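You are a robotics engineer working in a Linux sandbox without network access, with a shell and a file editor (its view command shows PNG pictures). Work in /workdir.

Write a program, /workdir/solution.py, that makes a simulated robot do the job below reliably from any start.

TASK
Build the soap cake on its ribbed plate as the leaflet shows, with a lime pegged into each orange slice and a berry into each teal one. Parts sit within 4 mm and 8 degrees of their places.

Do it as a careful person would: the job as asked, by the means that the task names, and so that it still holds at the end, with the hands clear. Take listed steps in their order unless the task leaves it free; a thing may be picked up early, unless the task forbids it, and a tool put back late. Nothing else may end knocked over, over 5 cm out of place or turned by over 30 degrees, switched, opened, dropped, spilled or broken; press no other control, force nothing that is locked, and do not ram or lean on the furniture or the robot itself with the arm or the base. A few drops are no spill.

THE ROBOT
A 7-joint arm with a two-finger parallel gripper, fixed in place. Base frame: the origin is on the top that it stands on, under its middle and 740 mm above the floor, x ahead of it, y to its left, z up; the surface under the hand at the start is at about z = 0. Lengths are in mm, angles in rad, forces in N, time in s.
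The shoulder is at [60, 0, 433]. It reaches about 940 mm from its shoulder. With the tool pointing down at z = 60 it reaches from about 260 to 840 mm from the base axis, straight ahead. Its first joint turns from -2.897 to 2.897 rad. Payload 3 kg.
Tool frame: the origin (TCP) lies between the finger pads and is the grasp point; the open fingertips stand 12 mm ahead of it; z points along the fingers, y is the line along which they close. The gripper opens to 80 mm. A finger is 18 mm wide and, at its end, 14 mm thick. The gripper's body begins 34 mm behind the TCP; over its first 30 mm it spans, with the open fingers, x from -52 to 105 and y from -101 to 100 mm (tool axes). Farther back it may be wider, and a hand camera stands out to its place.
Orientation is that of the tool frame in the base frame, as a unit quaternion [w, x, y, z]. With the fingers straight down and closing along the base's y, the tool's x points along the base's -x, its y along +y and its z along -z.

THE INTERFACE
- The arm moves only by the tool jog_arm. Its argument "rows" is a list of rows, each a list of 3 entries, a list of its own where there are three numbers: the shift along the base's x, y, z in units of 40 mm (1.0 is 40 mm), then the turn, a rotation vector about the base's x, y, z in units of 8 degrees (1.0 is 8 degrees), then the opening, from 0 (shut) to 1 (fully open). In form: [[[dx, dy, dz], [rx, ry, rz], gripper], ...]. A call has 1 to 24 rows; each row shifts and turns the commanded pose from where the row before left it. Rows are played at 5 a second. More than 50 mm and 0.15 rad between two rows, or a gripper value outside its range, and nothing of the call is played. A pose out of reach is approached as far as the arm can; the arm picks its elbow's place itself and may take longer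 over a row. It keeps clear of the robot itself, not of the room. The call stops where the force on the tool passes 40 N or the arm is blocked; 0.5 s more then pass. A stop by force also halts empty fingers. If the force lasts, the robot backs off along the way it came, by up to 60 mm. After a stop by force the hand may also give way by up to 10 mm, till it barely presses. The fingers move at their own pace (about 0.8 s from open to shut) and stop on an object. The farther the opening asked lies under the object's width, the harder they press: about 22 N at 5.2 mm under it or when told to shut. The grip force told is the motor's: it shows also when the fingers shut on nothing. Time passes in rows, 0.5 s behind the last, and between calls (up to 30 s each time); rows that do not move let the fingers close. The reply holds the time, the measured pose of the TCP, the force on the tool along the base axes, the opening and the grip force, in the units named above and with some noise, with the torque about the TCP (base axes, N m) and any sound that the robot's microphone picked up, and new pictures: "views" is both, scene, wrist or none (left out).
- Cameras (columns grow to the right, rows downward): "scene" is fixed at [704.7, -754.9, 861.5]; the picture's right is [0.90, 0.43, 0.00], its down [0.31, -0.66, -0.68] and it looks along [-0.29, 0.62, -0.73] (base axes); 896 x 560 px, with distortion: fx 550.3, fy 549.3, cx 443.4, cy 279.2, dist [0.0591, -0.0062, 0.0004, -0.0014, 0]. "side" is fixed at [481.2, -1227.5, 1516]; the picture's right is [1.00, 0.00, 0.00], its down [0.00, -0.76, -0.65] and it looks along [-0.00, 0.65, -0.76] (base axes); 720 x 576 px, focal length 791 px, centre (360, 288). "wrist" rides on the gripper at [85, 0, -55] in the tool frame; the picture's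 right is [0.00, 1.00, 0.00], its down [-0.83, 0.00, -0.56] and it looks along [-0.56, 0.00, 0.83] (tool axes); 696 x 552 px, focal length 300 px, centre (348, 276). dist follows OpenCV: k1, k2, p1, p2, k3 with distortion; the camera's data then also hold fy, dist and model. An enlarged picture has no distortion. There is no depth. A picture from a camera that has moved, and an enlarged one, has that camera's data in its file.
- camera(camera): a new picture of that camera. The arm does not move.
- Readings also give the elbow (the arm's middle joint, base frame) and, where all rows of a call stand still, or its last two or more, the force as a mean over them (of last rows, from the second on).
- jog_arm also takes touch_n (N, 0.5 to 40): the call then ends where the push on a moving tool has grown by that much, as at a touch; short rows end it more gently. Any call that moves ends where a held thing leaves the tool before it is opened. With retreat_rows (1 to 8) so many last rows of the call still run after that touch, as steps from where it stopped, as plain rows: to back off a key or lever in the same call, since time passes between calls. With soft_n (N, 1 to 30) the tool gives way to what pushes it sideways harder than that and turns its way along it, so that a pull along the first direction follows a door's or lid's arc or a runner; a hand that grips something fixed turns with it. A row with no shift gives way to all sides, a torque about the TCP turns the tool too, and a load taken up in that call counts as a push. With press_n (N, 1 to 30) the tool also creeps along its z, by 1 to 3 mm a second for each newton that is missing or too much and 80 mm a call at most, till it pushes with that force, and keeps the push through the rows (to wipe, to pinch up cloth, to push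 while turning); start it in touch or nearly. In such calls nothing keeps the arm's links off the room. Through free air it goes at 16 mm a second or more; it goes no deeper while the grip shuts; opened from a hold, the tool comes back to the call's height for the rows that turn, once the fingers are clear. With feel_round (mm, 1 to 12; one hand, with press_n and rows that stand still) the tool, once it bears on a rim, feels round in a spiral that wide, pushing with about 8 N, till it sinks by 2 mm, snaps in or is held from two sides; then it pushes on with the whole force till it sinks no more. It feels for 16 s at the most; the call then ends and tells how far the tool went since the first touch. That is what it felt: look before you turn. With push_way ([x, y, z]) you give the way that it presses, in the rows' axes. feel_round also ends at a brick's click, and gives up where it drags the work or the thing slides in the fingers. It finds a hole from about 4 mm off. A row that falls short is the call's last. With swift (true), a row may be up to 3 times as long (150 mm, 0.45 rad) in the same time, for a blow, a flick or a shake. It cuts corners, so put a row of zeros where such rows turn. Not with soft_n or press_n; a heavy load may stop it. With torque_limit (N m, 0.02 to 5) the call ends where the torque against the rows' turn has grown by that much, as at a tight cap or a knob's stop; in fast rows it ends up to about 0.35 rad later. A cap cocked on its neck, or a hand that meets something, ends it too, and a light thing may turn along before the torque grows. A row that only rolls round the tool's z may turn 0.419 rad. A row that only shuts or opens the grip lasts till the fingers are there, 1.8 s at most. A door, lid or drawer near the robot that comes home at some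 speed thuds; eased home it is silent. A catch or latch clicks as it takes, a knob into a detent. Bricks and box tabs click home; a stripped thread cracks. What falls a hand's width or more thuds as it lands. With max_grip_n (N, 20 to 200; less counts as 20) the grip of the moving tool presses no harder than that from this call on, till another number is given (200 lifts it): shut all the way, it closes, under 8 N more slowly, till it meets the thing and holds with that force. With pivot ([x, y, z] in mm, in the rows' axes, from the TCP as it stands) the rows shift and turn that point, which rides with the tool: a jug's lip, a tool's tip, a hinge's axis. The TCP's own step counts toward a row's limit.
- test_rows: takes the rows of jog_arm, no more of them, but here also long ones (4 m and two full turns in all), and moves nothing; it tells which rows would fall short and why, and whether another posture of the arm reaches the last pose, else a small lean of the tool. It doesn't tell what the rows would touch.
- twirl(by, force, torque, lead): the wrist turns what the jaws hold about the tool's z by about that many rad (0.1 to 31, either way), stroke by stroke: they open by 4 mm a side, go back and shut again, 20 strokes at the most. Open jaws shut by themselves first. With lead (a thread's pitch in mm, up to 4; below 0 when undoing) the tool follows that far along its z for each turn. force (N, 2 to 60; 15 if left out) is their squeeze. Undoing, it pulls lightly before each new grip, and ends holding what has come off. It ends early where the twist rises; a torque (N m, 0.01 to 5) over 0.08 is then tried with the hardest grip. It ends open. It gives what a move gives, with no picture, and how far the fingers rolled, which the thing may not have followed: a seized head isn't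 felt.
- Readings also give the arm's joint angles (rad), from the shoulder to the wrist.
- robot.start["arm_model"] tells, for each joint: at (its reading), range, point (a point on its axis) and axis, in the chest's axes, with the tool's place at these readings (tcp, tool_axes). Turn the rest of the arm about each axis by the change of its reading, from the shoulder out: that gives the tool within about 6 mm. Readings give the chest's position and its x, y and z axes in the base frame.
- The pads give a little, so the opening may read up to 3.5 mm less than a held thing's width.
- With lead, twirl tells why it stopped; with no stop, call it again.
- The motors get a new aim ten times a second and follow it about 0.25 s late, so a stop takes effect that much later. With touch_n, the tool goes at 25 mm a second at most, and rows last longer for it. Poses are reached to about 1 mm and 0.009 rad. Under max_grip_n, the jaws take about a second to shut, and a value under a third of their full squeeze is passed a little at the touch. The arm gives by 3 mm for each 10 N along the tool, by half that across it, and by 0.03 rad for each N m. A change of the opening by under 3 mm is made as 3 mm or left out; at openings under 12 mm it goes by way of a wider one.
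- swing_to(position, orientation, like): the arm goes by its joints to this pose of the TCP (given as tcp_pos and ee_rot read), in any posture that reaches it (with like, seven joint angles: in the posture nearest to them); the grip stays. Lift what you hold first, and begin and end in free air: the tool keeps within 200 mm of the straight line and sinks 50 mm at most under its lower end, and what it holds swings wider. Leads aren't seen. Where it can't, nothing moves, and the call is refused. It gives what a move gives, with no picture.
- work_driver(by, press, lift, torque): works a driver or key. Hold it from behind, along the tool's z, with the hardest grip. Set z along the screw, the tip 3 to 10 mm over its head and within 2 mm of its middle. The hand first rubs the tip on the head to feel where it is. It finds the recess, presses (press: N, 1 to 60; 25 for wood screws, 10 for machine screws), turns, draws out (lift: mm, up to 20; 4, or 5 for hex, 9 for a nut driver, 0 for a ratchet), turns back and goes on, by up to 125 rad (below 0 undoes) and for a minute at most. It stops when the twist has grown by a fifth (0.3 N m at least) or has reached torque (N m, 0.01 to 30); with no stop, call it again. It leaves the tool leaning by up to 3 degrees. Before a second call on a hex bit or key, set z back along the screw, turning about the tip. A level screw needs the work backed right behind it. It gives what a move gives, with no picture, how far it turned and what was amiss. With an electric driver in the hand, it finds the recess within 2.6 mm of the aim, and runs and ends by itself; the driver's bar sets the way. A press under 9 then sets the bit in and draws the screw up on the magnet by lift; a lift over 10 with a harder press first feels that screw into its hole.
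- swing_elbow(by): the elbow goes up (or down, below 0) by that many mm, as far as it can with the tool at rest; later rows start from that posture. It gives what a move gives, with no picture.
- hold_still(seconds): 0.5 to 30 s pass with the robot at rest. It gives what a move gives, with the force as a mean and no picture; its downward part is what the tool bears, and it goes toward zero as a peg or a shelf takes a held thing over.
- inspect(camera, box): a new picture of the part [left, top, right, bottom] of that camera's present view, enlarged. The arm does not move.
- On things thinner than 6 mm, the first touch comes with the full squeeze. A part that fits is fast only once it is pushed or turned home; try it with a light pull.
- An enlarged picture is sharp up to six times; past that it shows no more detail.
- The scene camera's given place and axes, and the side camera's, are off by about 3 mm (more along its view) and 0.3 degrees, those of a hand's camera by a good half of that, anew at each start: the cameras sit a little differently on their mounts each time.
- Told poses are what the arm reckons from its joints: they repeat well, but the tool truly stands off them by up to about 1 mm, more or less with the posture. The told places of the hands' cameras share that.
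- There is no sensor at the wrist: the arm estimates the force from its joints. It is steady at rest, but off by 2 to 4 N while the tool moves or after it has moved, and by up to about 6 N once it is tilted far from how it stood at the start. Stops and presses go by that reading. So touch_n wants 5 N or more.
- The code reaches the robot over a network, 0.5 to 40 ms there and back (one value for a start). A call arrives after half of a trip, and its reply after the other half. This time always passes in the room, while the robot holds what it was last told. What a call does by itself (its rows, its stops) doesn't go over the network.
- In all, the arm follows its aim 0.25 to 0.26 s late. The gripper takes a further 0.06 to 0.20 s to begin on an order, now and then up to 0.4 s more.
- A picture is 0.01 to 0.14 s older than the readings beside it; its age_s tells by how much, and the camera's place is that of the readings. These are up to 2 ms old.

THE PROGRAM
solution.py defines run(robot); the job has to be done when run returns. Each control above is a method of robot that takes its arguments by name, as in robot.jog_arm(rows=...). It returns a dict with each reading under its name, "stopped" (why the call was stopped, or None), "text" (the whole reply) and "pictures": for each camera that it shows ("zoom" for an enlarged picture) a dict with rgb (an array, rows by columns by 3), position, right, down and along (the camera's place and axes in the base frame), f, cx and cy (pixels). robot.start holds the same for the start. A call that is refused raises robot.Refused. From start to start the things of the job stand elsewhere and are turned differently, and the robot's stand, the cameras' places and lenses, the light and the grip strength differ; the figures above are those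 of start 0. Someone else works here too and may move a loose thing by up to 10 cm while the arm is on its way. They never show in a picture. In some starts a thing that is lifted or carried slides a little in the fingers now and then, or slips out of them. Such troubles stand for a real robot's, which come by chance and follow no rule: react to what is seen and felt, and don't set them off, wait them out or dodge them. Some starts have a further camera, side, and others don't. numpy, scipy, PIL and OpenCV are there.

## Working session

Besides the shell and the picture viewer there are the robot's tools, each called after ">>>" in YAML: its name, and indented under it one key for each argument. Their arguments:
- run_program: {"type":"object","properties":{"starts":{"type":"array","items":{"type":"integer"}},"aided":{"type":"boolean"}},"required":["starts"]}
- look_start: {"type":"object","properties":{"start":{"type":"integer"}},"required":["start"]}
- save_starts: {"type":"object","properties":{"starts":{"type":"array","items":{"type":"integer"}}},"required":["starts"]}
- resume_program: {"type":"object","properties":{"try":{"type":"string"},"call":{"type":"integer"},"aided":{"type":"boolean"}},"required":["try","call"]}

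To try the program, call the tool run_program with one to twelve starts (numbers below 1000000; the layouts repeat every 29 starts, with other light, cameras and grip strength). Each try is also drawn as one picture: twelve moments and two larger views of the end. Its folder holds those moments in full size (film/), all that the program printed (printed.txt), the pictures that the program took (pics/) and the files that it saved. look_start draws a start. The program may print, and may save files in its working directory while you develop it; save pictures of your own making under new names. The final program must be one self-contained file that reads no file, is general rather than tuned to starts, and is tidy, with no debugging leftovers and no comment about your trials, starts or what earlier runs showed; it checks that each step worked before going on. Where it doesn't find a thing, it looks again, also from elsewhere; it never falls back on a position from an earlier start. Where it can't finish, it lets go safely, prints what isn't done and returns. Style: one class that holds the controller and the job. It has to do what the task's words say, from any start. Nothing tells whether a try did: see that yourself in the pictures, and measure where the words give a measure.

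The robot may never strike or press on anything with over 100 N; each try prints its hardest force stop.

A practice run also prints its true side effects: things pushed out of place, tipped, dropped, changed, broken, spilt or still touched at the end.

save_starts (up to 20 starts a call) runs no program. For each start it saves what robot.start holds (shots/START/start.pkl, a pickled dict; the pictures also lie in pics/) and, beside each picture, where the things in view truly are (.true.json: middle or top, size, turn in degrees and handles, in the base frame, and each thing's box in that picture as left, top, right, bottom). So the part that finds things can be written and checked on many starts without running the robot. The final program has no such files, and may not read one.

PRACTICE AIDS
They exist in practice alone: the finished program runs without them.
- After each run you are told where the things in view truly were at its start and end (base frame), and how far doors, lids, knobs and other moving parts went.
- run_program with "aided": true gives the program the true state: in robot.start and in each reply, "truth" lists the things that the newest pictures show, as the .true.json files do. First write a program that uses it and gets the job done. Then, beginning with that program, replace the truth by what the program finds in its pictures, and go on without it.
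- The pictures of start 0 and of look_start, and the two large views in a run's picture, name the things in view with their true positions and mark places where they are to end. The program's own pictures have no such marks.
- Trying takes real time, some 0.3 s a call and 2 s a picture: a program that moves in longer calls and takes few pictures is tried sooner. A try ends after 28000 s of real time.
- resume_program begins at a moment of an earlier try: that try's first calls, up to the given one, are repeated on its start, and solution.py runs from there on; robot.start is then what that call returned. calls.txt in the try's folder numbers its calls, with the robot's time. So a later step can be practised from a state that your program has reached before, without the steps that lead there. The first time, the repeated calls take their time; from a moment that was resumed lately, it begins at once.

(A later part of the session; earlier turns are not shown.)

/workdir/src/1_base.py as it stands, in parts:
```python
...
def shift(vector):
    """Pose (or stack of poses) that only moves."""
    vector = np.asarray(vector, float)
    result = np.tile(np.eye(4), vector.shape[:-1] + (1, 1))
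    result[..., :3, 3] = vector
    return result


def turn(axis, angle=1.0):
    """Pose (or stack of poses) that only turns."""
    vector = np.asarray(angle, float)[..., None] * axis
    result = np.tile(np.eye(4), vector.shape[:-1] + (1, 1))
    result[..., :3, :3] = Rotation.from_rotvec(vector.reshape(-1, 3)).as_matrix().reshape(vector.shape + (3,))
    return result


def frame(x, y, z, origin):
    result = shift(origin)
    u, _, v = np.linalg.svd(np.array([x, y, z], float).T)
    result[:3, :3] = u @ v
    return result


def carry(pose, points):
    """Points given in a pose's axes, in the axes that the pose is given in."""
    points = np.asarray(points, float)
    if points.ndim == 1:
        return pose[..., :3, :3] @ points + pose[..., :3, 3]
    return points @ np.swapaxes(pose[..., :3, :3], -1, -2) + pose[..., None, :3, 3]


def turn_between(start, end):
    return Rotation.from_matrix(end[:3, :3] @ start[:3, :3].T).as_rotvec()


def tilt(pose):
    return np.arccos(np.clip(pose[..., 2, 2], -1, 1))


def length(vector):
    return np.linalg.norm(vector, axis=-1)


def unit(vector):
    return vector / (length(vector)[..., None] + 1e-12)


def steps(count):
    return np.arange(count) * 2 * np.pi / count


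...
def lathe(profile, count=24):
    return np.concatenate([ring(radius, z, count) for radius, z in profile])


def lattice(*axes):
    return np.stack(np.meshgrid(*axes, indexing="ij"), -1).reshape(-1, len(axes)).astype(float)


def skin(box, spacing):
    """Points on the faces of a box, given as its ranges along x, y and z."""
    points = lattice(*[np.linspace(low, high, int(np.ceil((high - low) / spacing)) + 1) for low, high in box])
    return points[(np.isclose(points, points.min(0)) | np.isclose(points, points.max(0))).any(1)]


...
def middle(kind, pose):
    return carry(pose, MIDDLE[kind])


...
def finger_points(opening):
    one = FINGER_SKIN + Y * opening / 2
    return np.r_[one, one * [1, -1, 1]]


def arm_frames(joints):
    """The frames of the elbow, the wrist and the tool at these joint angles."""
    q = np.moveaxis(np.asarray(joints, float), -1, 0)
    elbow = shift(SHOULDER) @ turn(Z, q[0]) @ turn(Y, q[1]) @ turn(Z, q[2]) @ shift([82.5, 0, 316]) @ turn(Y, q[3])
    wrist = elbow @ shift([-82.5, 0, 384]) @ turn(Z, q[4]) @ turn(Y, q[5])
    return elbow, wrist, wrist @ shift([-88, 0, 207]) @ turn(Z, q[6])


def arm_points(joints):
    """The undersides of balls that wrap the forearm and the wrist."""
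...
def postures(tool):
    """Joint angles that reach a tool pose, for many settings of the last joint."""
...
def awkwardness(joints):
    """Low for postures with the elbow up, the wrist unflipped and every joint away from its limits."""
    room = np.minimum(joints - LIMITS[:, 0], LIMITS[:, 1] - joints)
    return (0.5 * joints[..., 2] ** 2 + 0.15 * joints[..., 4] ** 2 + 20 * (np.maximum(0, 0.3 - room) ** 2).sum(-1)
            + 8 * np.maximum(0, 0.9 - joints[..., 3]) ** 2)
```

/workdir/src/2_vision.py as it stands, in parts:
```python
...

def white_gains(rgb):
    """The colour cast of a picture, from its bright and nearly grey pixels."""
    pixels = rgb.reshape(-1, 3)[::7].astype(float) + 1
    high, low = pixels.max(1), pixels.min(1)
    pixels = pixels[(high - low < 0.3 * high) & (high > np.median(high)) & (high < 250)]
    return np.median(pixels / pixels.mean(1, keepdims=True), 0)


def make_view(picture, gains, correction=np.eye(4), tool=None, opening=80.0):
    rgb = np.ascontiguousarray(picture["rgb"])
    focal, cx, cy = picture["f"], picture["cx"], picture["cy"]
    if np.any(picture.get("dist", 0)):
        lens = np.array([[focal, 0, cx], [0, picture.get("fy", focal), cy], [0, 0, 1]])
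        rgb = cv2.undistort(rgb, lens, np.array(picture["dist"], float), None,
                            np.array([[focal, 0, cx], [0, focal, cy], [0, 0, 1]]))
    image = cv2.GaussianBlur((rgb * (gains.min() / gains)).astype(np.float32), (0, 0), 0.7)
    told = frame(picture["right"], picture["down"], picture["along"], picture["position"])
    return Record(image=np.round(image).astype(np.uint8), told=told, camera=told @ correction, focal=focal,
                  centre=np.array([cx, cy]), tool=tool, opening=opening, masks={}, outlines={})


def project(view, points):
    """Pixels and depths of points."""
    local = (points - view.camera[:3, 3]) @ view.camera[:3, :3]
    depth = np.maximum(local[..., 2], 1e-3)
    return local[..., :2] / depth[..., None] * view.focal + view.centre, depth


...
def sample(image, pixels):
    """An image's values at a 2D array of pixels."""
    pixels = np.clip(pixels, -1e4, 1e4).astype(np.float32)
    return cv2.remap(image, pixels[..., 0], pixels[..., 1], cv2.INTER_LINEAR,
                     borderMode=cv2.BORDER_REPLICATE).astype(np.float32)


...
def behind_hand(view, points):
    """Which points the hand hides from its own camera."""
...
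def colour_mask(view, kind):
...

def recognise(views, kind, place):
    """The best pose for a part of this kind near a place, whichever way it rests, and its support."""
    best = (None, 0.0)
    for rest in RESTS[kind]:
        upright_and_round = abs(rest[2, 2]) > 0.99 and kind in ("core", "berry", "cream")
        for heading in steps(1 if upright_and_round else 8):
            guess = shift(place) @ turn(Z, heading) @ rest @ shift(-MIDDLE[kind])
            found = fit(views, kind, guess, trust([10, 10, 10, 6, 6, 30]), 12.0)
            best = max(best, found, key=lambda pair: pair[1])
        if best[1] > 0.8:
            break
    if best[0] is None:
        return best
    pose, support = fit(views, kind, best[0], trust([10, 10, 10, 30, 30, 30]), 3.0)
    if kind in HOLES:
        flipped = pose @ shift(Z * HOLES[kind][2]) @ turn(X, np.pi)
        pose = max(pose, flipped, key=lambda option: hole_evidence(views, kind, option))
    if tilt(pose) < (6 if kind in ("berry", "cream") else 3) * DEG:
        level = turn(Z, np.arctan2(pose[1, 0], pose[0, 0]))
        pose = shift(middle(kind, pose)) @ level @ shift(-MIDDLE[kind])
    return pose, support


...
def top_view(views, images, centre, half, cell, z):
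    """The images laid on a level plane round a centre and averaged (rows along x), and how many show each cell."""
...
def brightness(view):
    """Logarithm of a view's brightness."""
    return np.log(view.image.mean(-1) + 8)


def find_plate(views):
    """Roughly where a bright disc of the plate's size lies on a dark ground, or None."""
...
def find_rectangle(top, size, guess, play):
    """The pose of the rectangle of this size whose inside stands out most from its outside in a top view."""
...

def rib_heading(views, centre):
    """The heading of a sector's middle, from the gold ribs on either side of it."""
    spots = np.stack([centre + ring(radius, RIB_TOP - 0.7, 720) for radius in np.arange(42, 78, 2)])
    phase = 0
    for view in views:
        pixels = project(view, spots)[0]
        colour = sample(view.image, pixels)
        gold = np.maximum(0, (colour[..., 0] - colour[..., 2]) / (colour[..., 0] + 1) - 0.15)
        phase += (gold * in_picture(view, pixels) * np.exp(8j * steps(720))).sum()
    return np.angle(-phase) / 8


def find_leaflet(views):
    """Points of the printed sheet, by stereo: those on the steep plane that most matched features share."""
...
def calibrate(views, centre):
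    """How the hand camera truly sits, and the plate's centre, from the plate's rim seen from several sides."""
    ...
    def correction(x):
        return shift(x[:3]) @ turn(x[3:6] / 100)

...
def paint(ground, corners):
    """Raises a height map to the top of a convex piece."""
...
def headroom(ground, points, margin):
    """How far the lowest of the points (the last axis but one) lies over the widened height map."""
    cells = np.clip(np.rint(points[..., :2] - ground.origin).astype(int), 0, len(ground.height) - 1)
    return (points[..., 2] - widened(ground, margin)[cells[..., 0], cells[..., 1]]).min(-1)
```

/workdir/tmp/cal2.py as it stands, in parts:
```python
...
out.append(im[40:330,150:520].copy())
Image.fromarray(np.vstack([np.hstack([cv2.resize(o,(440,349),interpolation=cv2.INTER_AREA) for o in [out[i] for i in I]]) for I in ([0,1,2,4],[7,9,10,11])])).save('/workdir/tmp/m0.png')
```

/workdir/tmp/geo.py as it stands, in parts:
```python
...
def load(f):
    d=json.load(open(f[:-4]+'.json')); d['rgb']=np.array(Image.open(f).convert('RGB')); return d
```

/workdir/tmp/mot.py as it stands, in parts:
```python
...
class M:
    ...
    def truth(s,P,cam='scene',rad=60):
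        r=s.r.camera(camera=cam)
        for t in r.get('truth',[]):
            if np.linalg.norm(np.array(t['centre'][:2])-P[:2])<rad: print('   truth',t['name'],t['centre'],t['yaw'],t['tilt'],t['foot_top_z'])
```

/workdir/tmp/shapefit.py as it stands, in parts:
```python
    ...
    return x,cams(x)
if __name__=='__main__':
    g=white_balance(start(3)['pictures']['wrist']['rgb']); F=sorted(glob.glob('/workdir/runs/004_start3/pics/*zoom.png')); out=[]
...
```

```bash
cd /workdir && python3 - <<'E'
import re
s=open('src/2_vision.py').read()
a=s.index('def white_gains'); b=s.index('def make_view')
s=s[:a]+s[b:]
s=s.replace('def make_view(picture, gains, correction=np.eye(4), tool=None, opening=80.0):','def make_view(picture, gains=1.0, correction=np.eye(4), tool=None, opening=80.0):')
s=s.replace('''    image = cv2.GaussianBlur((rgb * (gains.min() / gains)).astype(np.float32), (0, 0), 0.7)
''','''    image = np.minimum(cv2.GaussianBlur((rgb * gains).astype(np.float32), (0, 0), 0.7), 255)
''')
s=s.replace('''def recognise(views, kind, place):
    """The best pose for a part of this kind near a place, whichever way it rests, and its support."""
    best = (None, 0.0)
''','''def centre_of_colour(views, kind, place):
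    """The middle of the space near a place that shows a kind's colour in most views."""
    ticks = np.arange(-54, 55, 3)
    space = (place + lattice(ticks, ticks, ticks)).reshape(len(ticks), -1, 3)
    votes = sum(sample(colour_mask(view, kind), project(view, space)[0]) for view in views) * (space[..., 2] > 0)
    inside = space[votes > votes.max() - 0.5]
    for radius in (1.5, 1.1, 1.0, 1.0):
        distance = length(inside - place)
        place = inside[distance < max(radius * REACH[kind], distance.min() + 10)].mean(0)
    return place


def recognise(views, kind, place):
    """The best pose for a part of this kind near a place, whichever way it rests, and its support."""
    best, place = (None, 0.0), centre_of_colour(views, kind, place)
''')
s=s.replace('''def rib_heading(''','''def find_spots(views, kind, centre):
    """Places round a centre where the views agree on a patch of a kind's colour and size, the clearest first."""
    radius = {"lime": 6, "berry": 7, "cream": 11}.get(kind, 18)
    scores, planes = [], []
    for z in (12, 26, 40) if kind in TOPPINGS else (35,):
        top = top_view(views, [colour_mask(view, kind) for view in views], centre, 640, 3, z)
        inner, outer = (cv2.GaussianBlur(top.value, (0, 0), size / 3) for size in (0.6 * radius, 3 * radius))
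        scores.append((inner - outer) * (top.count > 1.5))
        planes.append(top.plane)
    scores, planes = np.array(scores).ravel(), np.array(planes).reshape(-1, 3)
    order = np.flatnonzero(scores > 0.25)
    places, spots = planes[order[np.argsort(-scores[order])]], []
    while len(places):
        spots.append(places[0])
        places = places[length((places - places[0])[:, :2]) > 1.2 * REACH[kind]]
    return spots


def plate_colour(views, centre):
    spots = centre + lathe([(radius, PLATE_FLOOR) for radius in range(10, 80, 5)])[None]
    return np.median(np.concatenate([sample(view.image, project(view, spots)[0])[0] for view in views]), 0)


def rib_heading(''')
open('src/2_vision.py','w').write(s)
E
cat > src/4_robot.py <<'E'
# ---------------------------------------------------------------- the controller

class CakeBuilder:
    """Drives the arm and does the job. A RuntimeError is a setback: the step is given up and planned anew."""

    def __init__(self, robot):
        self.robot, self.reading = robot, robot.start
        self.command = 80.0
        self.gains, self.correction = 1.0, np.eye(4)
        self.mount = np.linalg.inv(self.tool) @ make_view(robot.start["pictures"]["wrist"]).told
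        self.plate = self.mat = self.leaflet = self.furniture = self.load = None
        self.parts, self.slots = [], []

    # ------------------------------------------------------------ moving

    @property
    def tool(self):
        w, x, y, z = self.reading["ee_rot"]
        return frame(*Rotation.from_quat([x, y, z, w]).as_matrix().T, self.reading["tcp_pos"])

    @property
    def joints(self):
        return np.array(self.reading["joint angles"])

    def rest(self):
        self.reading = self.robot.hold_still(seconds=0.5)

    def set_grip(self, opening):
        self.command = float(np.clip(opening, 0, 80))
        self.reading = self.robot.jog_arm(rows=[[[0, 0, 0], [0, 0, 0], self.command / 80]], max_grip_n=GRIP_FORCE)

    def rows_to(self, goal, step):
        move, twist = goal[:3, 3] - self.tool[:3, 3], turn_between(self.tool, goal)
        count = int(np.ceil(max(length(move) / step, length(twist) / 0.1, 1)))
        return [[(move / count / 40).tolist(), (twist / count / (8 * DEG)).tolist(), self.command / 80]] * count

    def glide(self, goal, step=30.0, **guard):
        """Moves straight to a pose by so many mm a row. False if the move was stopped on the way."""
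        rows = self.rows_to(goal, step)
        for first in range(0, len(rows), 24):
            self.reading = self.robot.jog_arm(rows=rows[first:first + 24], **guard)
            if self.reading["stopped"]:
                return False
        return True

    def swing(self, joints):
        """Goes to a posture in short stretches, so that the arm keeps to the way that was checked."""
        start = self.joints
        count = int(np.ceil(max((np.abs(joints - start) / [1, 1, 1, 1, 1.3, 1.3, 2]).max(), 0.1)))
        for waypoint in np.linspace(start, joints, count + 1)[1:]:
            tool = arm_frames(waypoint)[2]
            x, y, z, w = Rotation.from_matrix(tool[:3, :3]).as_quat()
            try:
                self.reading = self.robot.swing_to(position=tool[:3, 3].tolist(), orientation=[w, x, y, z],
                                                   like=waypoint.tolist())
            except self.robot.Refused as refusal:
                raise RuntimeError(f"the arm finds no way: {refusal}") from None
            if self.reading["stopped"]:
                raise RuntimeError(self.reading["stopped"])

    def ground(self, without=None, floor=0.0):
        """Height map of the furniture and the known parts, raised to a floor."""
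        ground = Record(origin=self.furniture.origin, height=np.maximum(self.furniture.height, floor), grown={})
        for part in self.parts:
            if part is not without and part.pose is not None:
                for piece in SHAPES[part.kind]:
                    paint(ground, carry(part.pose, piece))
        return ground

    def carried_points(self):
        """The hand and its load, in the tool frame."""
        points = [BODY_SKIN, finger_points(self.reading["width"])[::3]]
        return np.concatenate(points + ([carry(self.load.hold, CORNERS[self.load.kind])] if self.load else []))

    def travel(self, joints):
        """Rises clear of everything on the table, then swings to a posture by a way that stays clear."""
        ground, points = self.ground(floor=TRAVEL_FLOOR), self.carried_points()
        lift = TRAVEL_GAP - headroom(ground, carry(self.tool, points), TRAVEL_MARGIN)
        if lift > 3 and not self.glide(shift(Z * min(lift, 300)) @ self.tool):
            raise RuntimeError(self.reading["stopped"])
        way = find_way(ground, self.joints, joints, points)
        if way is None:
            raise RuntimeError("no clear way for the arm")
        for waypoint in way:
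            self.swing(waypoint)

    # ------------------------------------------------------------ looking

    def view_of(self, reply, name):
        self.reading = reply
        return make_view(reply["pictures"][name], self.gains, self.correction, self.tool, reply["width"])

    def look(self):
        return self.view_of(self.robot.camera(camera="wrist"), "wrist")

    def zoom(self, place, half):
        """An enlarged view of so many mm round a place, or None if the place is out of the picture."""
        wrist = self.robot.start["pictures"]["wrist"]
        size = np.array(wrist["rgb"].shape[1::-1])
        local = carry(np.linalg.inv(self.tool @ self.mount @ self.correction), place)
        pixel = local[:2] / max(local[2], 1) * wrist["f"] + [wrist["cx"], wrist["cy"]]
        if (pixel < 12).any() or (pixel > size - 12).any():
            return None
        reach = np.clip(wrist["f"] * half * length(local) / local[2] ** 2 / size[1], 1 / 12, 1 / 2) * size
        pixel = np.clip(pixel, reach, size - reach)
        box = np.r_[pixel - reach, pixel + reach].astype(int).tolist()
        return self.view_of(self.robot.inspect(camera="wrist", box=box), "zoom")

    def tour(self, target, count, distance, elevations=(45, 60, 75), spread=0.7):
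        """Brings the camera to rest at up to count places round a target, spread apart, yielding at each."""
        ground, sight = self.ground(floor=TRAVEL_FLOOR), self.ground()
        azimuth, elevation, lean = lattice(steps(16), np.array(elevations) * DEG, (-0.3, 0, 0.3)).T
        cameras = (shift(target) @ turn(Z, azimuth) @ turn(Y, np.pi / 2 - elevation) @ shift(Z * distance)
                   @ turn(Y, -lean) @ turn(X, np.pi) @ turn(Z, np.pi / 2))
        tools, ways = cameras @ np.linalg.inv(self.mount), unit(cameras[:, :3, 3] - target)
        costs = 0.5 * (np.pi - tilt(tools)) + 0.3 * np.abs(lean)
        costs += [0 if in_sight(sight, target, eye) else 3 for eye in cameras[:, :3, 3]]
        costs[headroom(ground, carry(tools, self.carried_points()[::3]), TRAVEL_MARGIN) < 2 * TRAVEL_GAP] = np.inf
        apart, failures = np.full(len(tools), spread), 0
        while count and failures < 4:
            turning = np.arccos(np.clip(((tools[:, :3, :3] * self.tool[:3, :3]).sum((1, 2)) - 1) / 2, -1, 1))
            total = costs - 3 * apart + 0.1 * turning + length(tools[:, :3, 3] - self.tool[:3, 3]) / 2000
            best = total.argmin()
            if not np.isfinite(total[best]):
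                return
            costs[best], joints = np.inf, best_posture(ground, tools[best], self.joints)
            if joints is None or awkwardness(joints) > 2.5:
                continue
            try:
                self.travel(joints)
            except RuntimeError:
                failures += 1
                continue
            self.rest()
            yield
            apart, count = np.minimum(apart, np.arccos(np.clip(ways @ ways[best], -1, 1))), count - 1

    # ------------------------------------------------------------ surveying the table

    def locate_plate(self):
        """The plate's rough place, from the fixed cameras and the hand's, which looks round if need be."""
        views = [make_view(picture) for picture in self.robot.start["pictures"].values()]
        self.furniture = blank_ground((0, 0), LEAFLET_TOP)
        centre = find_plate(views)
        for bearing in (0, 1, -1, 2, -2):
            if centre is None:
                for _ in self.tour(carry(turn(Z, bearing), 420 * X), 1, 480, (80,)):
                    centre = find_plate(views + [self.look()])
        if centre is None:
            raise RuntimeError("the plate is not to be seen")
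        return centre

    def survey(self):
        """Finds the furniture, calibrates the hand camera on the plate and lays out the cake's places."""
        centre = self.locate_plate()
        wide, close = [], []
        for _ in self.tour(centre + Z * RIB_TOP, 4, 460, (68, 75), 0.6):
            wide.append(self.look())
            close.append(self.zoom(centre + Z * RIB_TOP, 130))
        centre = find_plate(wide) if len(wide) > 1 else None
        if centre is None:
            raise RuntimeError("the hand camera does not find the plate")
        self.gains = 205 / plate_colour(close, centre)
        for view in wide + close:
            view.image = np.minimum(view.image * self.gains, 255).astype(np.uint8)
        self.correction, centre = calibrate(close, centre)
        self.map_furniture(wide, centre)
        close += [self.zoom(centre + Z * RIB_TOP, 110) for _ in self.tour(centre + Z * RIB_TOP, 3, 230, (55, 70), 1.1)]
        self.correction, centre = calibrate(close, centre)
        self.map_furniture(wide, centre)
        heading = rib_heading(close, centre)
        along_mat = np.arctan2(self.mat[1, 0], self.mat[0, 0])
        self.plate = shift(centre) @ turn(Z, heading + np.pi / 4 * np.round((along_mat - heading) / (np.pi / 4)))
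        self.slots = cake_slots(self.plate)
        self.study(self.new_spots(wide))

    def map_furniture(self, views, centre):
        """Puts the mat, the board, the plate, the leaflet and the wall behind it on the height map."""
        for view in views:
            view.camera = view.told @ self.correction
        dark = top_view(views, [-brightness(view) for view in views], centre, 560, 2, MAT_TOP)
        self.mat = find_rectangle(dark, MAT_SIZE, centre, 72)
        wood = top_view(views, [colour_mask(view, "wood") for view in views], centre, 560, 2, BOARD_TOP)
        on_mat = (np.abs(carry(np.linalg.inv(self.mat), wood.plane)[..., :2]) < np.array(MAT_SIZE) / 2).all(-1)
        thickest = cv2.GaussianBlur(wood.value * on_mat, (0, 0), 25).argmax()
        board = find_rectangle(wood, BOARD_SIZE, wood.plane.reshape(-1, 3)[thickest] * [1, 1, 0], 48)
        self.leaflet, sheet = leaflet_pieces(find_leaflet(views))
        self.furniture = blank_ground(centre, 0)
        for piece in sheet + [carry(self.mat, slab(MAT_SIZE, MAT_TOP)), carry(board, slab(BOARD_SIZE, BOARD_TOP))]:
            paint(self.furniture, piece)
        paint(self.furniture, centre + SHAPES["plate"][0])

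    def new_spots(self, views):
        """Patches of the parts' colours that no known part accounts for."""
        spots = []
        for kind in RECIPE:
            known = [middle(kind, part.pose) for part in self.parts if part.kind == kind and part.pose is not None]
            missing = sum(slot.kind == kind for slot in self.slots) - len(known)
            places = [place for place in (find_spots(views, kind, self.plate[:3, 3]) if missing > 0 else [])
                      if length(place - SHOULDER) < 1000 and self.leaflet @ np.r_[place, 1] > 4
                      and all(length((place - other)[:2]) > REACH[kind] for other in known)]
            spots += [Record(kind=kind, place=place, views=[]) for place in places[:missing + 1]]
        return spots

    def study(self, spots):
        """Takes enlarged views of spots from several sides and adds the parts recognised there."""
        pending = list(spots)
        while pending:
            first = min(pending, key=lambda spot: sum(min(length(spot.place - s.place), 250) for s in pending))
            sight = self.ground()
            for _ in self.tour(first.place, 3, 300):
                eye = (self.tool @ self.mount)[:3, 3]
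                for spot in pending:
                    if spot is first or worth_a_view(spot, eye, sight):
                        view = self.zoom(spot.place, REACH[spot.kind] + 25)
                        if view and not behind_hand(view, spot.place + skin([(-15, 15)] * 3, 15)).any():
                            spot.views.append(view)
            pending = [spot for spot in pending if spot is not first and not well_seen(spot)]
        found = [(*recognise(spot.views, spot.kind, spot.place), spot.kind) for spot in spots if len(spot.views) > 1]
        for pose, support, kind in sorted(found, key=lambda entry: -entry[1]):
            known = [part for part in self.parts if part.kind == kind and part.pose is not None]
            if (support > 0.45 and len(known) < sum(slot.kind == kind for slot in self.slots)
                    and all(length(middle(kind, pose) - middle(kind, part.pose)) > 15 for part in known)):
                self.parts.append(Record(kind=kind, pose=pose, slot=None, hold=None, support=support))

E
cat > src/3_plan.py <<'E'
def blank_ground(centre, level):
    """A flat height map, a cell to the mm, with the robot's stand and column on it."""
    half = 750 if level == 0 else 1000
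    ground = Record(origin=np.round(centre[:2]) - half, height=np.full((2 * half,) * 2, level, np.float32), grown={})
    paint(ground, lattice(*STAND))
    paint(ground, lathe([(80, 0), (80, 300)]) + SHOULDER * X)
    return ground


def slab(size, top):
    return lattice((-size[0] / 2, size[0] / 2), (-size[1] / 2, size[1] / 2), (0, top))


def leaflet_pieces(points):
    """From points of the leaflet: its plane (positive in front), and pieces that wrap it and bar the wall behind."""
    if len(points) < 25:
        raise RuntimeError("the leaflet is not to be seen")
    centre = points.mean(0)
    normal = np.linalg.svd(points - centre, full_matrices=False)[2][2]
    normal = normal * np.sign(normal[2])
    across, front = unit(np.cross(Z, normal)), unit(normal * [1, 1, 0])
    slope = normal[2] / (normal @ front)
    low, high = np.percentile((points - centre) @ across, (0.5, 99.5))
    foot = frame(front, across, Z, centre * [1, 1, 0] + front * slope * centre[2])
    spare = max(20, LEAFLET_WIDTH - (high - low))
    back = -slope * LEAFLET_TOP
    sheet = [[x, y, z] for x, z in ((3, 0), (back + 3, LEAFLET_TOP), (back - 30, LEAFLET_TOP), (back - 30, 0))
             for y in (low - spare, high + spare)]
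    wall = lattice((back - 260, back - 60), (-900, 900), (0, 900))
    return np.r_[normal, -normal @ centre], [carry(foot, sheet), carry(foot, wall)]


def in_sight(ground, place, eye):
    """Whether nothing but the thing at a place stands between it and an eye."""
    return headroom(ground, place + np.arange(45, 250, 3)[:, None] * unit(eye - place), 1) > 8


def worth_a_view(spot, eye, ground):
    way = unit(eye - spot.place)
    return (length(eye - spot.place) < 480 and way[2] > 0.5 and len(spot.views) < 4 and in_sight(ground, spot.place, eye)
            and all(way @ unit(view.camera[:3, 3] - spot.place) < np.cos(14 * DEG) for view in spot.views))


def well_seen(spot):
    ways = np.array([unit(view.camera[:3, 3] - spot.place) for view in spot.views])
    return len(ways) > 2 and (ways @ ways.T).min() < np.cos(30 * DEG)


# ---------------------------------------------------------------- planning

GRIP_FORCE = 25
LEAFLET_WIDTH, LEAFLET_TOP = 420, 275
TRAVEL_FLOOR, TRAVEL_GAP, TRAVEL_MARGIN = 75.0, 14.0, 12


def cake_slots(plate):
    """The eighteen places of the cake; a topping's place is the hole of its base."""
    slots = [Record(kind=SLICES[index % 2], part=None, base=None,
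                    pose=plate @ turn(Z, angle) @ shift([SLICE_RADIUS, 0, PLATE_FLOOR]))
             for index, angle in enumerate(steps(8))]
    slots.append(Record(kind="core", part=None, base=None, pose=plate @ shift(Z * PLATE_FLOOR)))
    topping = {"orange": "lime", "teal": "berry", "core": "cream"}
    return slots + [Record(kind=topping[base.kind], part=None, base=base,
                           pose=base.pose @ shift(HOLES[base.kind] - Z * PEG_LENGTH) @ turn(Z, np.pi / 2))
                    for base in slots]


def best_posture(ground, tool, near, stickiness=0.03):
    """An easy posture for a tool pose, like a given one, that keeps the arm off the height map; or None."""
    options = postures(tool)
    order = np.argsort(awkwardness(options) + stickiness * ((options - near) ** 2).sum(1))
    options = options[order[:120:6]]
    if len(options):
        clear = headroom(ground, arm_points(options), TRAVEL_MARGIN) > 8
        if clear.any():
            return options[clear.argmax()]
    return None


def way_is_clear(ground, start, goal, points):
    """Whether a swing keeps hand, load and arm over the height map; its ends may be tighter than its middle."""
    joints = np.linspace(start, goal, int(np.abs(goal - start).max() / 0.03) + 3)
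    room = np.minimum(headroom(ground, carry(arm_frames(joints)[2], points), TRAVEL_MARGIN),
                      headroom(ground, arm_points(joints), TRAVEL_MARGIN) + 10)
    return room.min() > min(4, room[0] - 2, room[-1] - 2)


def find_way(ground, start, goal, points):
    """Postures that lead clear from one to another: straight, or by way of raised ones. None if there are none."""
    def raised(joints, z):
        tool = arm_frames(joints)[2]
        lifted = best_posture(ground, shift(Z * max(z - tool[2, 3], 0)) @ tool, joints, 3.0)
        return joints if lifted is None else lifted

    def homed(joints):
        place = arm_frames(joints)[2][:3, 3] - SHOULDER
        return np.array([np.arctan2(place[1], place[0]), -0.2, 0, 2.4, 0, 0.94, joints[6]])

    def candidates():
        yield [goal]
        for z in (200, 300, 400):
            ends = [raised(start, z), raised(goal, z)]
            yield from ([ends[0], goal], [ends[1], goal], ends + [goal])
        yield [raised(start, 300), homed(start), homed(goal), raised(goal, 300), goal]

    for way in candidates():
        if all(way_is_clear(ground, a, b, points) for a, b in zip([start] + way, way)):
            return way
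    return None


E
cat > src/9_run.py <<'E'

def run(robot):
    CakeBuilder(robot).build()
E
cat > tmp/build.sh <<'E'
cat /workdir/src/*.py > /workdir/tmp/cake.py
E
sh tmp/build.sh; cat > tmp/t_plate.py <<'E'
import sys,time; sys.path.insert(0,'/workdir/tmp')
from cake import *; import geo,kin
q=np.array([.2,.6,.1,2.3,.2,.3,.1]); print(np.abs(arm_frames(q)[2][:3,3]-kin.fk(q)[0]).max()); t=time.time(); Q=postures(arm_frames(q)[2]); print(len(Q),time.time()-t,np.abs(arm_frames(Q)[2]-arm_frames(q)[2]).max())
for s in range(29):
    t=time.time(); P=geo.start(s)['pictures']; V={k:make_view(p) for k,p in P.items()}
    print(s,find_plate(list(V.values())),find_plate([V['scene'],V['wrist']]),round(time.time()-t,1))
E
python3 tmp/t_plate.py
```

```text
8.526512829121202e-14
133 0.0007169246673583984 5.684341886080801e-13
0 [475. -95.   0.] [ 475. -100.    0.] 0.2
1 [465.  80.   0.] [465.  80.   0.] 0.1
2 [460.  85.   0.] [465.  80.   0.] 0.1
3 [465.  90.   0.] [465.  90.   0.] 0.1
4 [505. 120.   0.] [505. 115.   0.] 0.1
5 [500. 120.   0.] [500. 120.   0.] 0.1
6 [465.  85.   0.] [465.  85.   0.] 0.1
7 [ 270. -305.    0.] [ 265. -310.    0.] 0.1
8 [465.  85.   0.] [460.  85.   0.] 0.1
9 [465.  90.   0.] [465.  85.   0.] 0.1
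10 [465.  85.   0.] [460.  85.   0.] 0.1
11 [465.  85.   0.] [465.  90.   0.] 0.1
12 [470.  85.   0.] [470.  90.   0.] 0.1
13 [465.  80.   0.] [465.  80.   0.] 0.1
14 [470.  85.   0.] [470.  80.   0.] 0.1
15 [470.  80.   0.] [465.  80.   0.] 0.1
16 [465.  80.   0.] [465.  85.   0.] 0.1
17 [270. 195.   0.] [265. 195.   0.] 0.1
18 [465.  80.   0.] [465.  80.   0.] 0.1
19 [465.  85.   0.] [465.  85.   0.] 0.1
20 [460.  80.   0.] [460.  75.   0.] 0.1
21 [465.  80.   0.] [460.  80.   0.] 0.1
22 [470.  85.   0.] [465.  80.   0.] 0.1
23 [500. 125.   0.] [500. 120.   0.] 0.1
24 [270. 185.   0.] [275. 175.   0.] 0.1
25 [   5. -390.    0.] [  15. -395.    0.] 0.1
26 [465.  80.   0.] [465.  80.   0.] 0.1
27 [460.  80.   0.] [460.  80.   0.] 0.1
28 [500. 185.   0.] [500. 185.   0.] 0.1
```

```bash
cd /workdir && cat > tmp/dev_survey.py <<'E'
import sys,os,time,pickle,re; sys.path.insert(0,'/workdir/tmp')
import cake; from cake import *
def slim(v): return Record(**{**vars(v),'masks':{},'outlines':{},'image':cv2.imencode('.png',v.image)[1]})
class Dev(CakeBuilder):
    def map_furniture(s,views,centre):
        s.wide=views; t=time.time(); super().map_furniture(views,centre); s.log.append(('map',round(time.time()-t,1),s.reading['t']))
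    def study(s,spots):
        s.spots=spots; t=time.time(); super().study(spots); s.log.append(('study',len(spots),sum(len(x.views) for x in spots),round(time.time()-t,1),s.reading['t']))
def run(robot):
    np.set_printoptions(precision=2,suppress=True,linewidth=200)
    t0=time.time(); b=Dev(robot); b.log=[]; b.spots=[]; b.wide=[]; C=[]; fingers=[]
    oc=cake.calibrate
    def cal(v,c):
        C[:]=v; t=time.time(); r=oc(v,c); b.log.append(('cal',round(time.time()-t,1))); return r
    cake.calibrate=cal
    try:
        b.survey()
        for _ in b.tour(b.plate[:3,3]+Z*25,1,190,(45,)):
            for w in (60,0):
                b.set_grip(w); fingers.append(b.view_of(robot.inspect(camera='wrist',box=[222,300,474,500]),'zoom'))
    finally:
        pickle.dump(dict(wide=[slim(v) for v in b.wide],close=[slim(v) for v in C],fingers=[slim(v) for v in fingers],spots=[Record(kind=x.kind,place=x.place,views=[slim(v) for v in x.views]) for x in b.spots],parts=b.parts,plate=b.plate,mat=b.mat,gains=b.gains,correction=b.correction,mount=b.mount,leaflet=b.leaflet),open('survey.pkl','wb'))
        print(len(b.parts),'parts',round(time.time()-t0),'s',b.log)
E
cat > solution.py <<'E'
import sys; sys.path.insert(0,'/workdir/tmp')
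from dev_survey import run
E
```

```text
(no output)
```

>>> run_program:
  starts: [21,24]

```text
start 21: the program crashed; ended at 4 s after 3 calls; force stops 0; side effects: none; picture: runs/010_start21/film.png
truly, at the start (base frame, mm): lemongrass soap slice middle [346.0, 239.0, 20.0], turned 48.0 degrees; pegged soap lime middle [167.0, -37.0, 16.0], turned 78.0 degrees; mint soap slice middle [456.0, 446.0, 20.0], turned -50.0 degrees; soap berry middle [293.0, 148.0, 17.0], turned -37.0 degrees; lemongrass soap slice middle [754.0, 177.0, 29.0], turned 146.0 degrees; pegged soap lime middle [246.0, 62.0, 8.0], turned 155.0 degrees; mint soap slice middle [601.0, 284.0, 29.0], turned 151.0 degrees; soap berry middle [501.0, -67.0, 26.0], turned -9.0 degrees; lemongrass soap slice middle [840.0, 333.0, 25.0], turned 171.0 degrees; pegged soap lime middle [506.0, -144.0, 25.0], turned 97.0 degrees; mint soap slice middle [605.0, -18.0, 29.0], turned 32.0 degrees; soap berry middle [385.0, -211.0, 26.0], turned 114.0 degrees; lemongrass soap slice middle [645.0, 157.0, 29.0], turned 49.0 degrees; pegged soap lime middle [473.0, -131.0, 16.0], turned -68.0 degrees; mint soap slice middle [667.0, 246.0, 29.0], turned 135.0 degrees; soap berry middle [404.0, -3.0, 26.0], turned -96.0 degrees
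truly, at the end (base frame, mm): lemongrass soap slice middle [346.0, 239.0, 20.0], turned 48.0 degrees; pegged soap lime middle [167.0, -37.0, 16.0], turned 78.0 degrees; mint soap slice middle [456.0, 446.0, 20.0], turned -50.0 degrees; soap berry middle [293.0, 148.0, 17.0], turned -37.0 degrees; lemongrass soap slice middle [754.0, 177.0, 29.0], turned 146.0 degrees; pegged soap lime middle [246.0, 62.0, 8.0], turned 155.0 degrees; mint soap slice middle [601.0, 284.0, 29.0], turned 151.0 degrees; soap berry middle [501.0, -67.0, 26.0], turned -9.0 degrees; lemongrass soap slice middle [840.0, 333.0, 25.0], turned 171.0 degrees; pegged soap lime middle [506.0, -144.0, 25.0], turned 97.0 degrees; mint soap slice middle [605.0, -18.0, 29.0], turned 32.0 degrees; soap berry middle [385.0, -211.0, 26.0], turned 114.0 degrees; lemongrass soap slice middle [645.0, 157.0, 29.0], turned 49.0 degrees; pegged soap lime middle [473.0, -131.0, 16.0], turned -68.0 degrees; mint soap slice middle [667.0, 246.0, 29.0], turned 135.0 degrees; soap berry middle [404.0, -3.0, 26.0], turned -96.0 degrees
0 parts 4 s []
Traceback (most recent call last):
  File "/workdir/tmp/dev_survey.py", line 17, in run
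    b.survey()
    ~~~~~~~~^^
  File "/workdir/tmp/cake.py", line 886, in survey
    wide.append(self.look())
                ~~~~~~~~~^^
  File "/workdir/tmp/cake.py", line 822, in look
    return self.view_of(self.robot.camera(camera="wrist"), "wrist")
           ~~~~~~~~~~~~^^^^^^^^^^^^^^^^^^^^^^^^^^^^^^^^^^^^^^^^^^^^
  File "/workdir/tmp/cake.py", line 819, in view_of
    return make_view(reply["pictures"][name], self.gains, self.correction, self.tool, reply["width"])
                                                                           ^^^^^^^^^
  File "/workdir/tmp/cake.py", line 746, in tool
    w, x, y, z = self.reading["ee_rot"]
                 ~~~~~~~~~~~~^^^^^^^^^^
KeyError: 'ee_rot'

start 24: the program crashed; ended at 4 s after 5 calls; force stops 0; side effects: none; picture: runs/010_start24/film.png
truly, at the start (base frame, mm): lemongrass soap slice middle [205.0, 355.0, 29.0], turned 180.0 degrees; pegged soap lime middle [166.0, -6.0, 25.0], turned 15.0 degrees; mint soap slice middle [175.0, 437.0, 29.0], turned 2.0 degrees; soap berry middle [177.0, -97.0, 26.0], turned 36.0 degrees; lemongrass soap slice middle [468.0, 531.0, 29.0], turned 2.0 degrees; pegged soap lime middle [257.0, -144.0, 25.0], turned -158.0 degrees; mint soap slice middle [172.0, 592.0, 29.0], turned -35.0 degrees; soap berry middle [442.0, 287.0, 26.0], turned 174.0 degrees; lemongrass soap slice middle [312.0, 488.0, 29.0], turned -6.0 degrees; pegged soap lime middle [391.0, 65.0, 25.0], turned 73.0 degrees; mint soap slice middle [432.0, 402.0, 29.0], turned -72.0 degrees; soap berry middle [456.0, -46.0, 26.0], turned -88.0 degrees; lemongrass soap slice middle [285.0, 347.0, 29.0], turned 57.0 degrees; pegged soap lime middle [423.0, 222.0, 25.0], turned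 -179.0 degrees; mint soap slice middle [316.0, 631.0, 24.0], turned -7.0 degrees; soap berry middle [443.0, -2.0, 26.0], turned 151.0 degrees
truly, at the end (base frame, mm): lemongrass soap slice middle [205.0, 355.0, 29.0], turned 180.0 degrees; pegged soap lime middle [166.0, -6.0, 25.0], turned 15.0 degrees; mint soap slice middle [175.0, 437.0, 29.0], turned 2.0 degrees; soap berry middle [177.0, -97.0, 26.0], turned 36.0 degrees; lemongrass soap slice middle [468.0, 531.0, 29.0], turned 2.0 degrees; pegged soap lime middle [257.0, -144.0, 25.0], turned -158.0 degrees; mint soap slice middle [172.0, 592.0, 29.0], turned -35.0 degrees; soap berry middle [442.0, 287.0, 26.0], turned 174.0 degrees; lemongrass soap slice middle [312.0, 488.0, 29.0], turned -6.0 degrees; pegged soap lime middle [391.0, 65.0, 25.0], turned 73.0 degrees; mint soap slice middle [432.0, 402.0, 29.0], turned -72.0 degrees; soap berry middle [456.0, -46.0, 26.0], turned -88.0 degrees; lemongrass soap slice middle [285.0, 347.0, 29.0], turned 57.0 degrees; pegged soap lime middle [423.0, 222.0, 25.0], turned -179.0 degrees; mint soap slice middle [316.0, 631.0, 24.0], turned -7.0 degrees; soap berry middle [443.0, -2.0, 26.0], turned 151.0 degrees
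0 parts 4 s []
Traceback (most recent call last):
  File "/workdir/tmp/dev_survey.py", line 17, in run
    b.survey()
    ~~~~~~~~^^
  File "/workdir/tmp/cake.py", line 886, in survey
    wide.append(self.look())
                ~~~~~~~~~^^
  File "/workdir/tmp/cake.py", line 822, in look
    return self.view_of(self.robot.camera(camera="wrist"), "wrist")
           ~~~~~~~~~~~~^^^^^^^^^^^^^^^^^^^^^^^^^^^^^^^^^^^^^^^^^^^^
  File "/workdir/tmp/cake.py", line 819, in view_of
    return make_view(reply["pictures"][name], self.gains, self.correction, self.tool, reply["width"])
                                                                           ^^^^^^^^^
  File "/workdir/tmp/cake.py", line 746, in tool
    w, x, y, z = self.reading["ee_rot"]
                 ~~~~~~~~~~~~^^^^^^^^^^
KeyError: 'ee_rot'
```

```bash
ls /workdir/runs; df -h /workdir | tail -1
```

```text
003_start3
004_start3
005_start3
006_start3
007_start3
008_start3
009_start3
010_start21
010_start24
/dev/vda        252G  1.7G   80G   3% /
```

```bash
cd /workdir && cat runs/009_start3/pics/087_zoom.json; python3 - <<'E'
s=open('src/4_robot.py').read()
s=s.replace('''        self.reading = reply
        return make_view(reply["pictures"][name], self.gains, self.correction, self.tool, reply["width"])
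''','''        view = make_view(reply["pictures"][name], self.gains)
        view.camera, view.tool = view.told @ self.correction, view.told @ np.linalg.inv(self.mount)
        view.opening = self.reading["width"]
        return view
''')
open('src/4_robot.py','w').write(s)
s=open('src/2_vision.py').read()
s=s.replace('def make_view(picture, gains=1.0, correction=np.eye(4), tool=None, opening=80.0):','def make_view(picture, gains=1.0):')
s=s.replace('camera=told @ correction, focal','camera=told, focal').replace('tool=tool, opening=opening, masks','tool=None, opening=None, masks')
open('src/2_vision.py','w').write(s)
E
sh tmp/build.sh; wc -l src/*
```

```text
{"position": [621.7, 88.2, 138.4], "right": [0.001, 1.0, 0.0019], "down": [0.8266, -0.0019, 0.5628], "along": [0.5628, 0.001, -0.8266], "f": 866.9, "cx": 359.6, "cy": 40.5, "age_s": 0.025}  226 src/1_base.py
  391 src/2_vision.py
  111 src/3_plan.py
  227 src/4_robot.py
    3 src/9_run.py
  958 total
```

>>> run_program:
  starts: [21]

```text
start 21: the program ran to its end; ended at 162 s after 169 calls; force stops 0; side effects: none; picture: runs/011_start21/film.png
truly, at the start (base frame, mm): lemongrass soap slice middle [346.0, 239.0, 20.0], turned 48.0 degrees; pegged soap lime middle [167.0, -37.0, 16.0], turned 78.0 degrees; mint soap slice middle [456.0, 446.0, 20.0], turned -50.0 degrees; soap berry middle [293.0, 148.0, 17.0], turned -37.0 degrees; lemongrass soap slice middle [754.0, 177.0, 29.0], turned 146.0 degrees; pegged soap lime middle [246.0, 62.0, 8.0], turned 155.0 degrees; mint soap slice middle [601.0, 284.0, 29.0], turned 151.0 degrees; soap berry middle [501.0, -67.0, 26.0], turned -9.0 degrees; lemongrass soap slice middle [840.0, 333.0, 25.0], turned 171.0 degrees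; pegged soap lime middle [506.0, -144.0, 25.0], turned 97.0 degrees; mint soap slice middle [605.0, -18.0, 29.0], turned 32.0 degrees; soap berry middle [385.0, -211.0, 26.0], turned 114.0 degrees; lemongrass soap slice middle [645.0, 157.0, 29.0], turned 49.0 degrees; pegged soap lime middle [473.0, -131.0, 16.0], turned -68.0 degrees; mint soap slice middle [667.0, 246.0, 29.0], turned 135.0 degrees; soap berry middle [404.0, -3.0, 26.0], turned -96.0 degrees
truly, at the end (base frame, mm): lemongrass soap slice middle [346.0, 239.0, 20.0], turned 48.0 degrees; pegged soap lime middle [167.0, -37.0, 16.0], turned 78.0 degrees; mint soap slice middle [456.0, 446.0, 20.0], turned -50.0 degrees; soap berry middle [293.0, 148.0, 17.0], turned -37.0 degrees; lemongrass soap slice middle [754.0, 177.0, 29.0], turned 146.0 degrees; pegged soap lime middle [246.0, 62.0, 8.0], turned 155.0 degrees; mint soap slice middle [601.0, 284.0, 29.0], turned 151.0 degrees; soap berry middle [501.0, -67.0, 26.0], turned -9.0 degrees; lemongrass soap slice middle [840.0, 333.0, 25.0], turned 171.0 degrees; pegged soap lime middle [506.0, -144.0, 25.0], turned 97.0 degrees; mint soap slice middle [605.0, -18.0, 29.0], turned 32.0 degrees; soap berry middle [385.0, -211.0, 26.0], turned 114.0 degrees; lemongrass soap slice middle [645.0, 157.0, 29.0], turned 49.0 degrees; pegged soap lime middle [473.0, -131.0, 16.0], turned -68.0 degrees; mint soap slice middle [667.0, 246.0, 29.0], turned 135.0 degrees; soap berry middle [404.0, -3.0, 26.0], turned -96.0 degrees
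18 parts 204 s [('cal', 0.4), ('map', 0.8, 24.2), ('cal', 0.9), ('map', 0.9, 38.9), ('study', 22, 75, 140.7, 142.3)]
```

```bash
cd /workdir && cat > tmp/ev.py <<'E'
import sys,time,glob,pickle,re; sys.path.insert(0,'/workdir/tmp')
from cake import *; from truth import truth
from PIL import Image
np.set_printoptions(precision=2,suppress=True,linewidth=200)
KIND={'lemongrass soap slice':'orange','mint soap slice':'teal','pegged soap lime':'lime','soap berry':'berry'}
def fat(v):
    if v.image.ndim<3: v.image=cv2.imdecode(v.image,1)
    return v
def surveys():
    out={}
    for f in sorted(glob.glob('/workdir/runs/*/survey.pkl')): out[int(re.search(r'start(\d+)',f)[1])]=f
    return dict(sorted(out.items()))
def load(s):
    d=pickle.load(open(surveys()[s],'rb'))
    for v in d['wide']+d['close']+d['fingers']+[v for x in d['spots'] for v in x.views]: fat(v)
    return Record(**d)
def compare(s,parts):
    rows=[]
    for t in truth(s%29):
        k=KIND[t['name']]; c=[p for p in parts if p.kind==k]
        if not c: rows.append((k,t,None,np.full(3,99.),99,99)); continue
        p=min(c,key=lambda p:length(middle(k,p.pose)-t['centre']))
        dy=(np.degrees(np.arctan2(p.pose[1,0],p.pose[0,0]))-t['yaw']); dy=(dy+90)%180-90 if k=='lime' else (dy+180)%360-180
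        rows.append((k,t,p,middle(k,p.pose)-t['centre'],np.degrees(tilt(p.pose))-t['tilt'],0 if k=='berry' or t['tilt']>30 else dy))
    return rows
def draw(v,items,colour=(255,0,255)):
    im=v.image.copy()
    for k,T in items:
        for P in SHAPES[k]:
            uv,d=project(v,carry(T,P))
            if d.min()>5: cv2.polylines(im,[(cv2.convexHull(np.clip(uv,-3000,3000).astype(np.float32))*16).astype(np.int32)],True,colour,1,cv2.LINE_AA,4)
    return im
def sheet(ims,cols,w,labels=None,out='/workdir/tmp/m0.png'):
    h=int(w*552/696); ims=[cv2.resize(i,(w,h),interpolation=cv2.INTER_AREA) for i in ims]
    for i,l in zip(ims,labels or []): cv2.putText(i,l,(3,14),0,.45,(255,255,0),1,cv2.LINE_AA)
    ims+=[np.zeros((h,w,3),np.uint8)]*(-len(ims)%cols)
    Image.fromarray(np.vstack([np.hstack(ims[i:i+cols]) for i in range(0,len(ims),cols)])).save(out)
if __name__=='__main__':
    s=int(sys.argv[1]); d=load(s)
    print('plate',d.plate[:2,3],np.degrees(np.arctan2(d.plate[1,0],d.plate[0,0])),'mat',carry(np.linalg.inv(d.plate),d.mat[:3,3]),np.degrees(np.arctan2(d.mat[1,0],d.mat[0,0])),'gains',d.gains,'corr',d.correction[:3,3],turn_between(np.eye(4),d.correction)*100,'leaf',d.leaflet)
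    for k,t,p,e,dt,dy in compare(s,d.parts): print(k,t['centre'],t['tilt'],e,round(dt,1),round(dy,1),p and round(p.support,2))
    for p in d.parts:
        if p.kind in('core','cream'): print(p.kind,p.pose[:3,3],np.degrees(tilt(p.pose)),p.support)
    print([(x.kind,len(x.views)) for x in d.spots])
    sheet([draw(v,[(p.kind,p.pose) for p in d.parts]) for v in d.wide]+[draw(v,[('plate',d.plate)]) for v in d.close[3:]],4,480)
E
python3 tmp/ev.py 21; cut -c1-150 runs/011_start21/calls.txt | head -50
```

```text
plate [464.35  85.17] 44.78728086833098 mat [ -1.41 -58.02   0.  ] 44.79439313571861 gains [0.85 0.89 0.95] corr [1.16 0.46 0.33] [-0.53 -0.14  0.39] leaf [ -0.6    0.61   0.51 417.93]
orange [346.0, 239.0, 20.0] 0 [-0.73 -1.23  0.79] 3.5 1.3 0.5
lime [167.0, -37.0, 16.0] 0 [-0.8  -0.8   0.94] 0.0 -0.1 0.89
teal [456.0, 446.0, 20.0] 0 [-0.93 -1.72 -1.52] 0.0 0.1 0.69
berry [293.0, 148.0, 17.0] 0 [ 0.35 -1.15 -1.04] 0.0 0 0.88
orange [754.0, 177.0, 29.0] 0 [-0.91 -0.61 -1.3 ] 0.0 0.3 0.73
lime [246.0, 62.0, 8.0] 85 [-1.05 -1.41 -0.35] 0.3 0 0.93
teal [601.0, 284.0, 29.0] 0 [-0.63 -1.35  0.26] 0.0 0.2 0.46
berry [501.0, -67.0, 26.0] 0 [-0.06 -0.36 -1.65] 0.0 0 0.96
orange [840.0, 333.0, 25.0] 20 [-0.26 -0.76 -0.84] 0.6 0.2 0.74
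lime [506.0, -144.0, 25.0] 0 [-1.09 -0.28 -0.89] 0.0 -0.2 0.95
teal [605.0, -18.0, 29.0] 0 [ 0.41 -0.28 -1.28] 0.0 0.3 0.63
berry [385.0, -211.0, 26.0] 0 [-2.09 -0.19 -0.95] 0.0 0 0.97
orange [645.0, 157.0, 29.0] 0 [-0.46 -0.62 -0.22] 3.1 -0.4 0.7
lime [473.0, -131.0, 16.0] 93 [-1.92 -0.34 -1.28] 7.1 0 0.96
teal [667.0, 246.0, 29.0] 0 [-1.65 -0.71 -1.37] 0.0 -0.2 0.85
berry [404.0, -3.0, 26.0] 180 [-0.15 -0.46 -0.7 ] -3.3 0 0.61
cream [ 248.08 -209.63    9.88] 0.0 0.8951119655416452
core [874.9  194.37   8.55] 8.537736462515939e-07 0.7317829109090067
[('orange', 4), ('orange', 5), ('orange', 3), ('orange', 3), ('teal', 3), ('teal', 3), ('teal', 4), ('teal', 3), ('core', 3), ('core', 3), ('lime', 3), ('lime', 3), ('lime', 3), ('lime', 3), ('lime', 3), ('berry', 4), ('berry', 3), ('berry', 3), ('berry', 3), ('berry', 4), ('cream', 5), ('cream', 4)]
1 2.7 s swing_to
2 3.7 s hold_still
3 3.7 s camera
4 3.7 s inspect
5 6.2 s swing_to
6 8.5 s swing_to
7 9.5 s hold_still
8 9.6 s camera
9 9.6 s inspect
10 11.5 s swing_to
11 13.3 s swing_to
12 14.4 s hold_still
13 14.4 s camera
14 14.4 s inspect
15 17.4 s swing_to
16 20.3 s swing_to
17 23.2 s swing_to
18 24.2 s hold_still
19 24.2 s camera
20 24.3 s inspect
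21 27.5 s swing_to
22 28.5 s hold_still
23 28.5 s inspect
24 31.1 s swing_to
25 33.5 s swing_to
26 34.5 s hold_still
27 34.6 s inspect
28 37.8 s swing_to
29 38.9 s hold_still
30 38.9 s inspect
31 43.8 s swing_to
32 44.8 s hold_still
33 44.9 s inspect
34 44.9 s inspect
35 44.9 s inspect
36 45.0 s inspect
37 45.0 s inspect
38 45.1 s inspect
39 45.1 s inspect
40 45.1 s inspect
41 45.2 s inspect
42 48.8 s swing_to
43 51.6 s swing_to
44 54.4 s swing_to
45 55.5 s hold_still
46 55.5 s inspect
47 55.5 s inspect
48 55.6 s inspect
49 55.6 s inspect
50 55.7 s inspect
```

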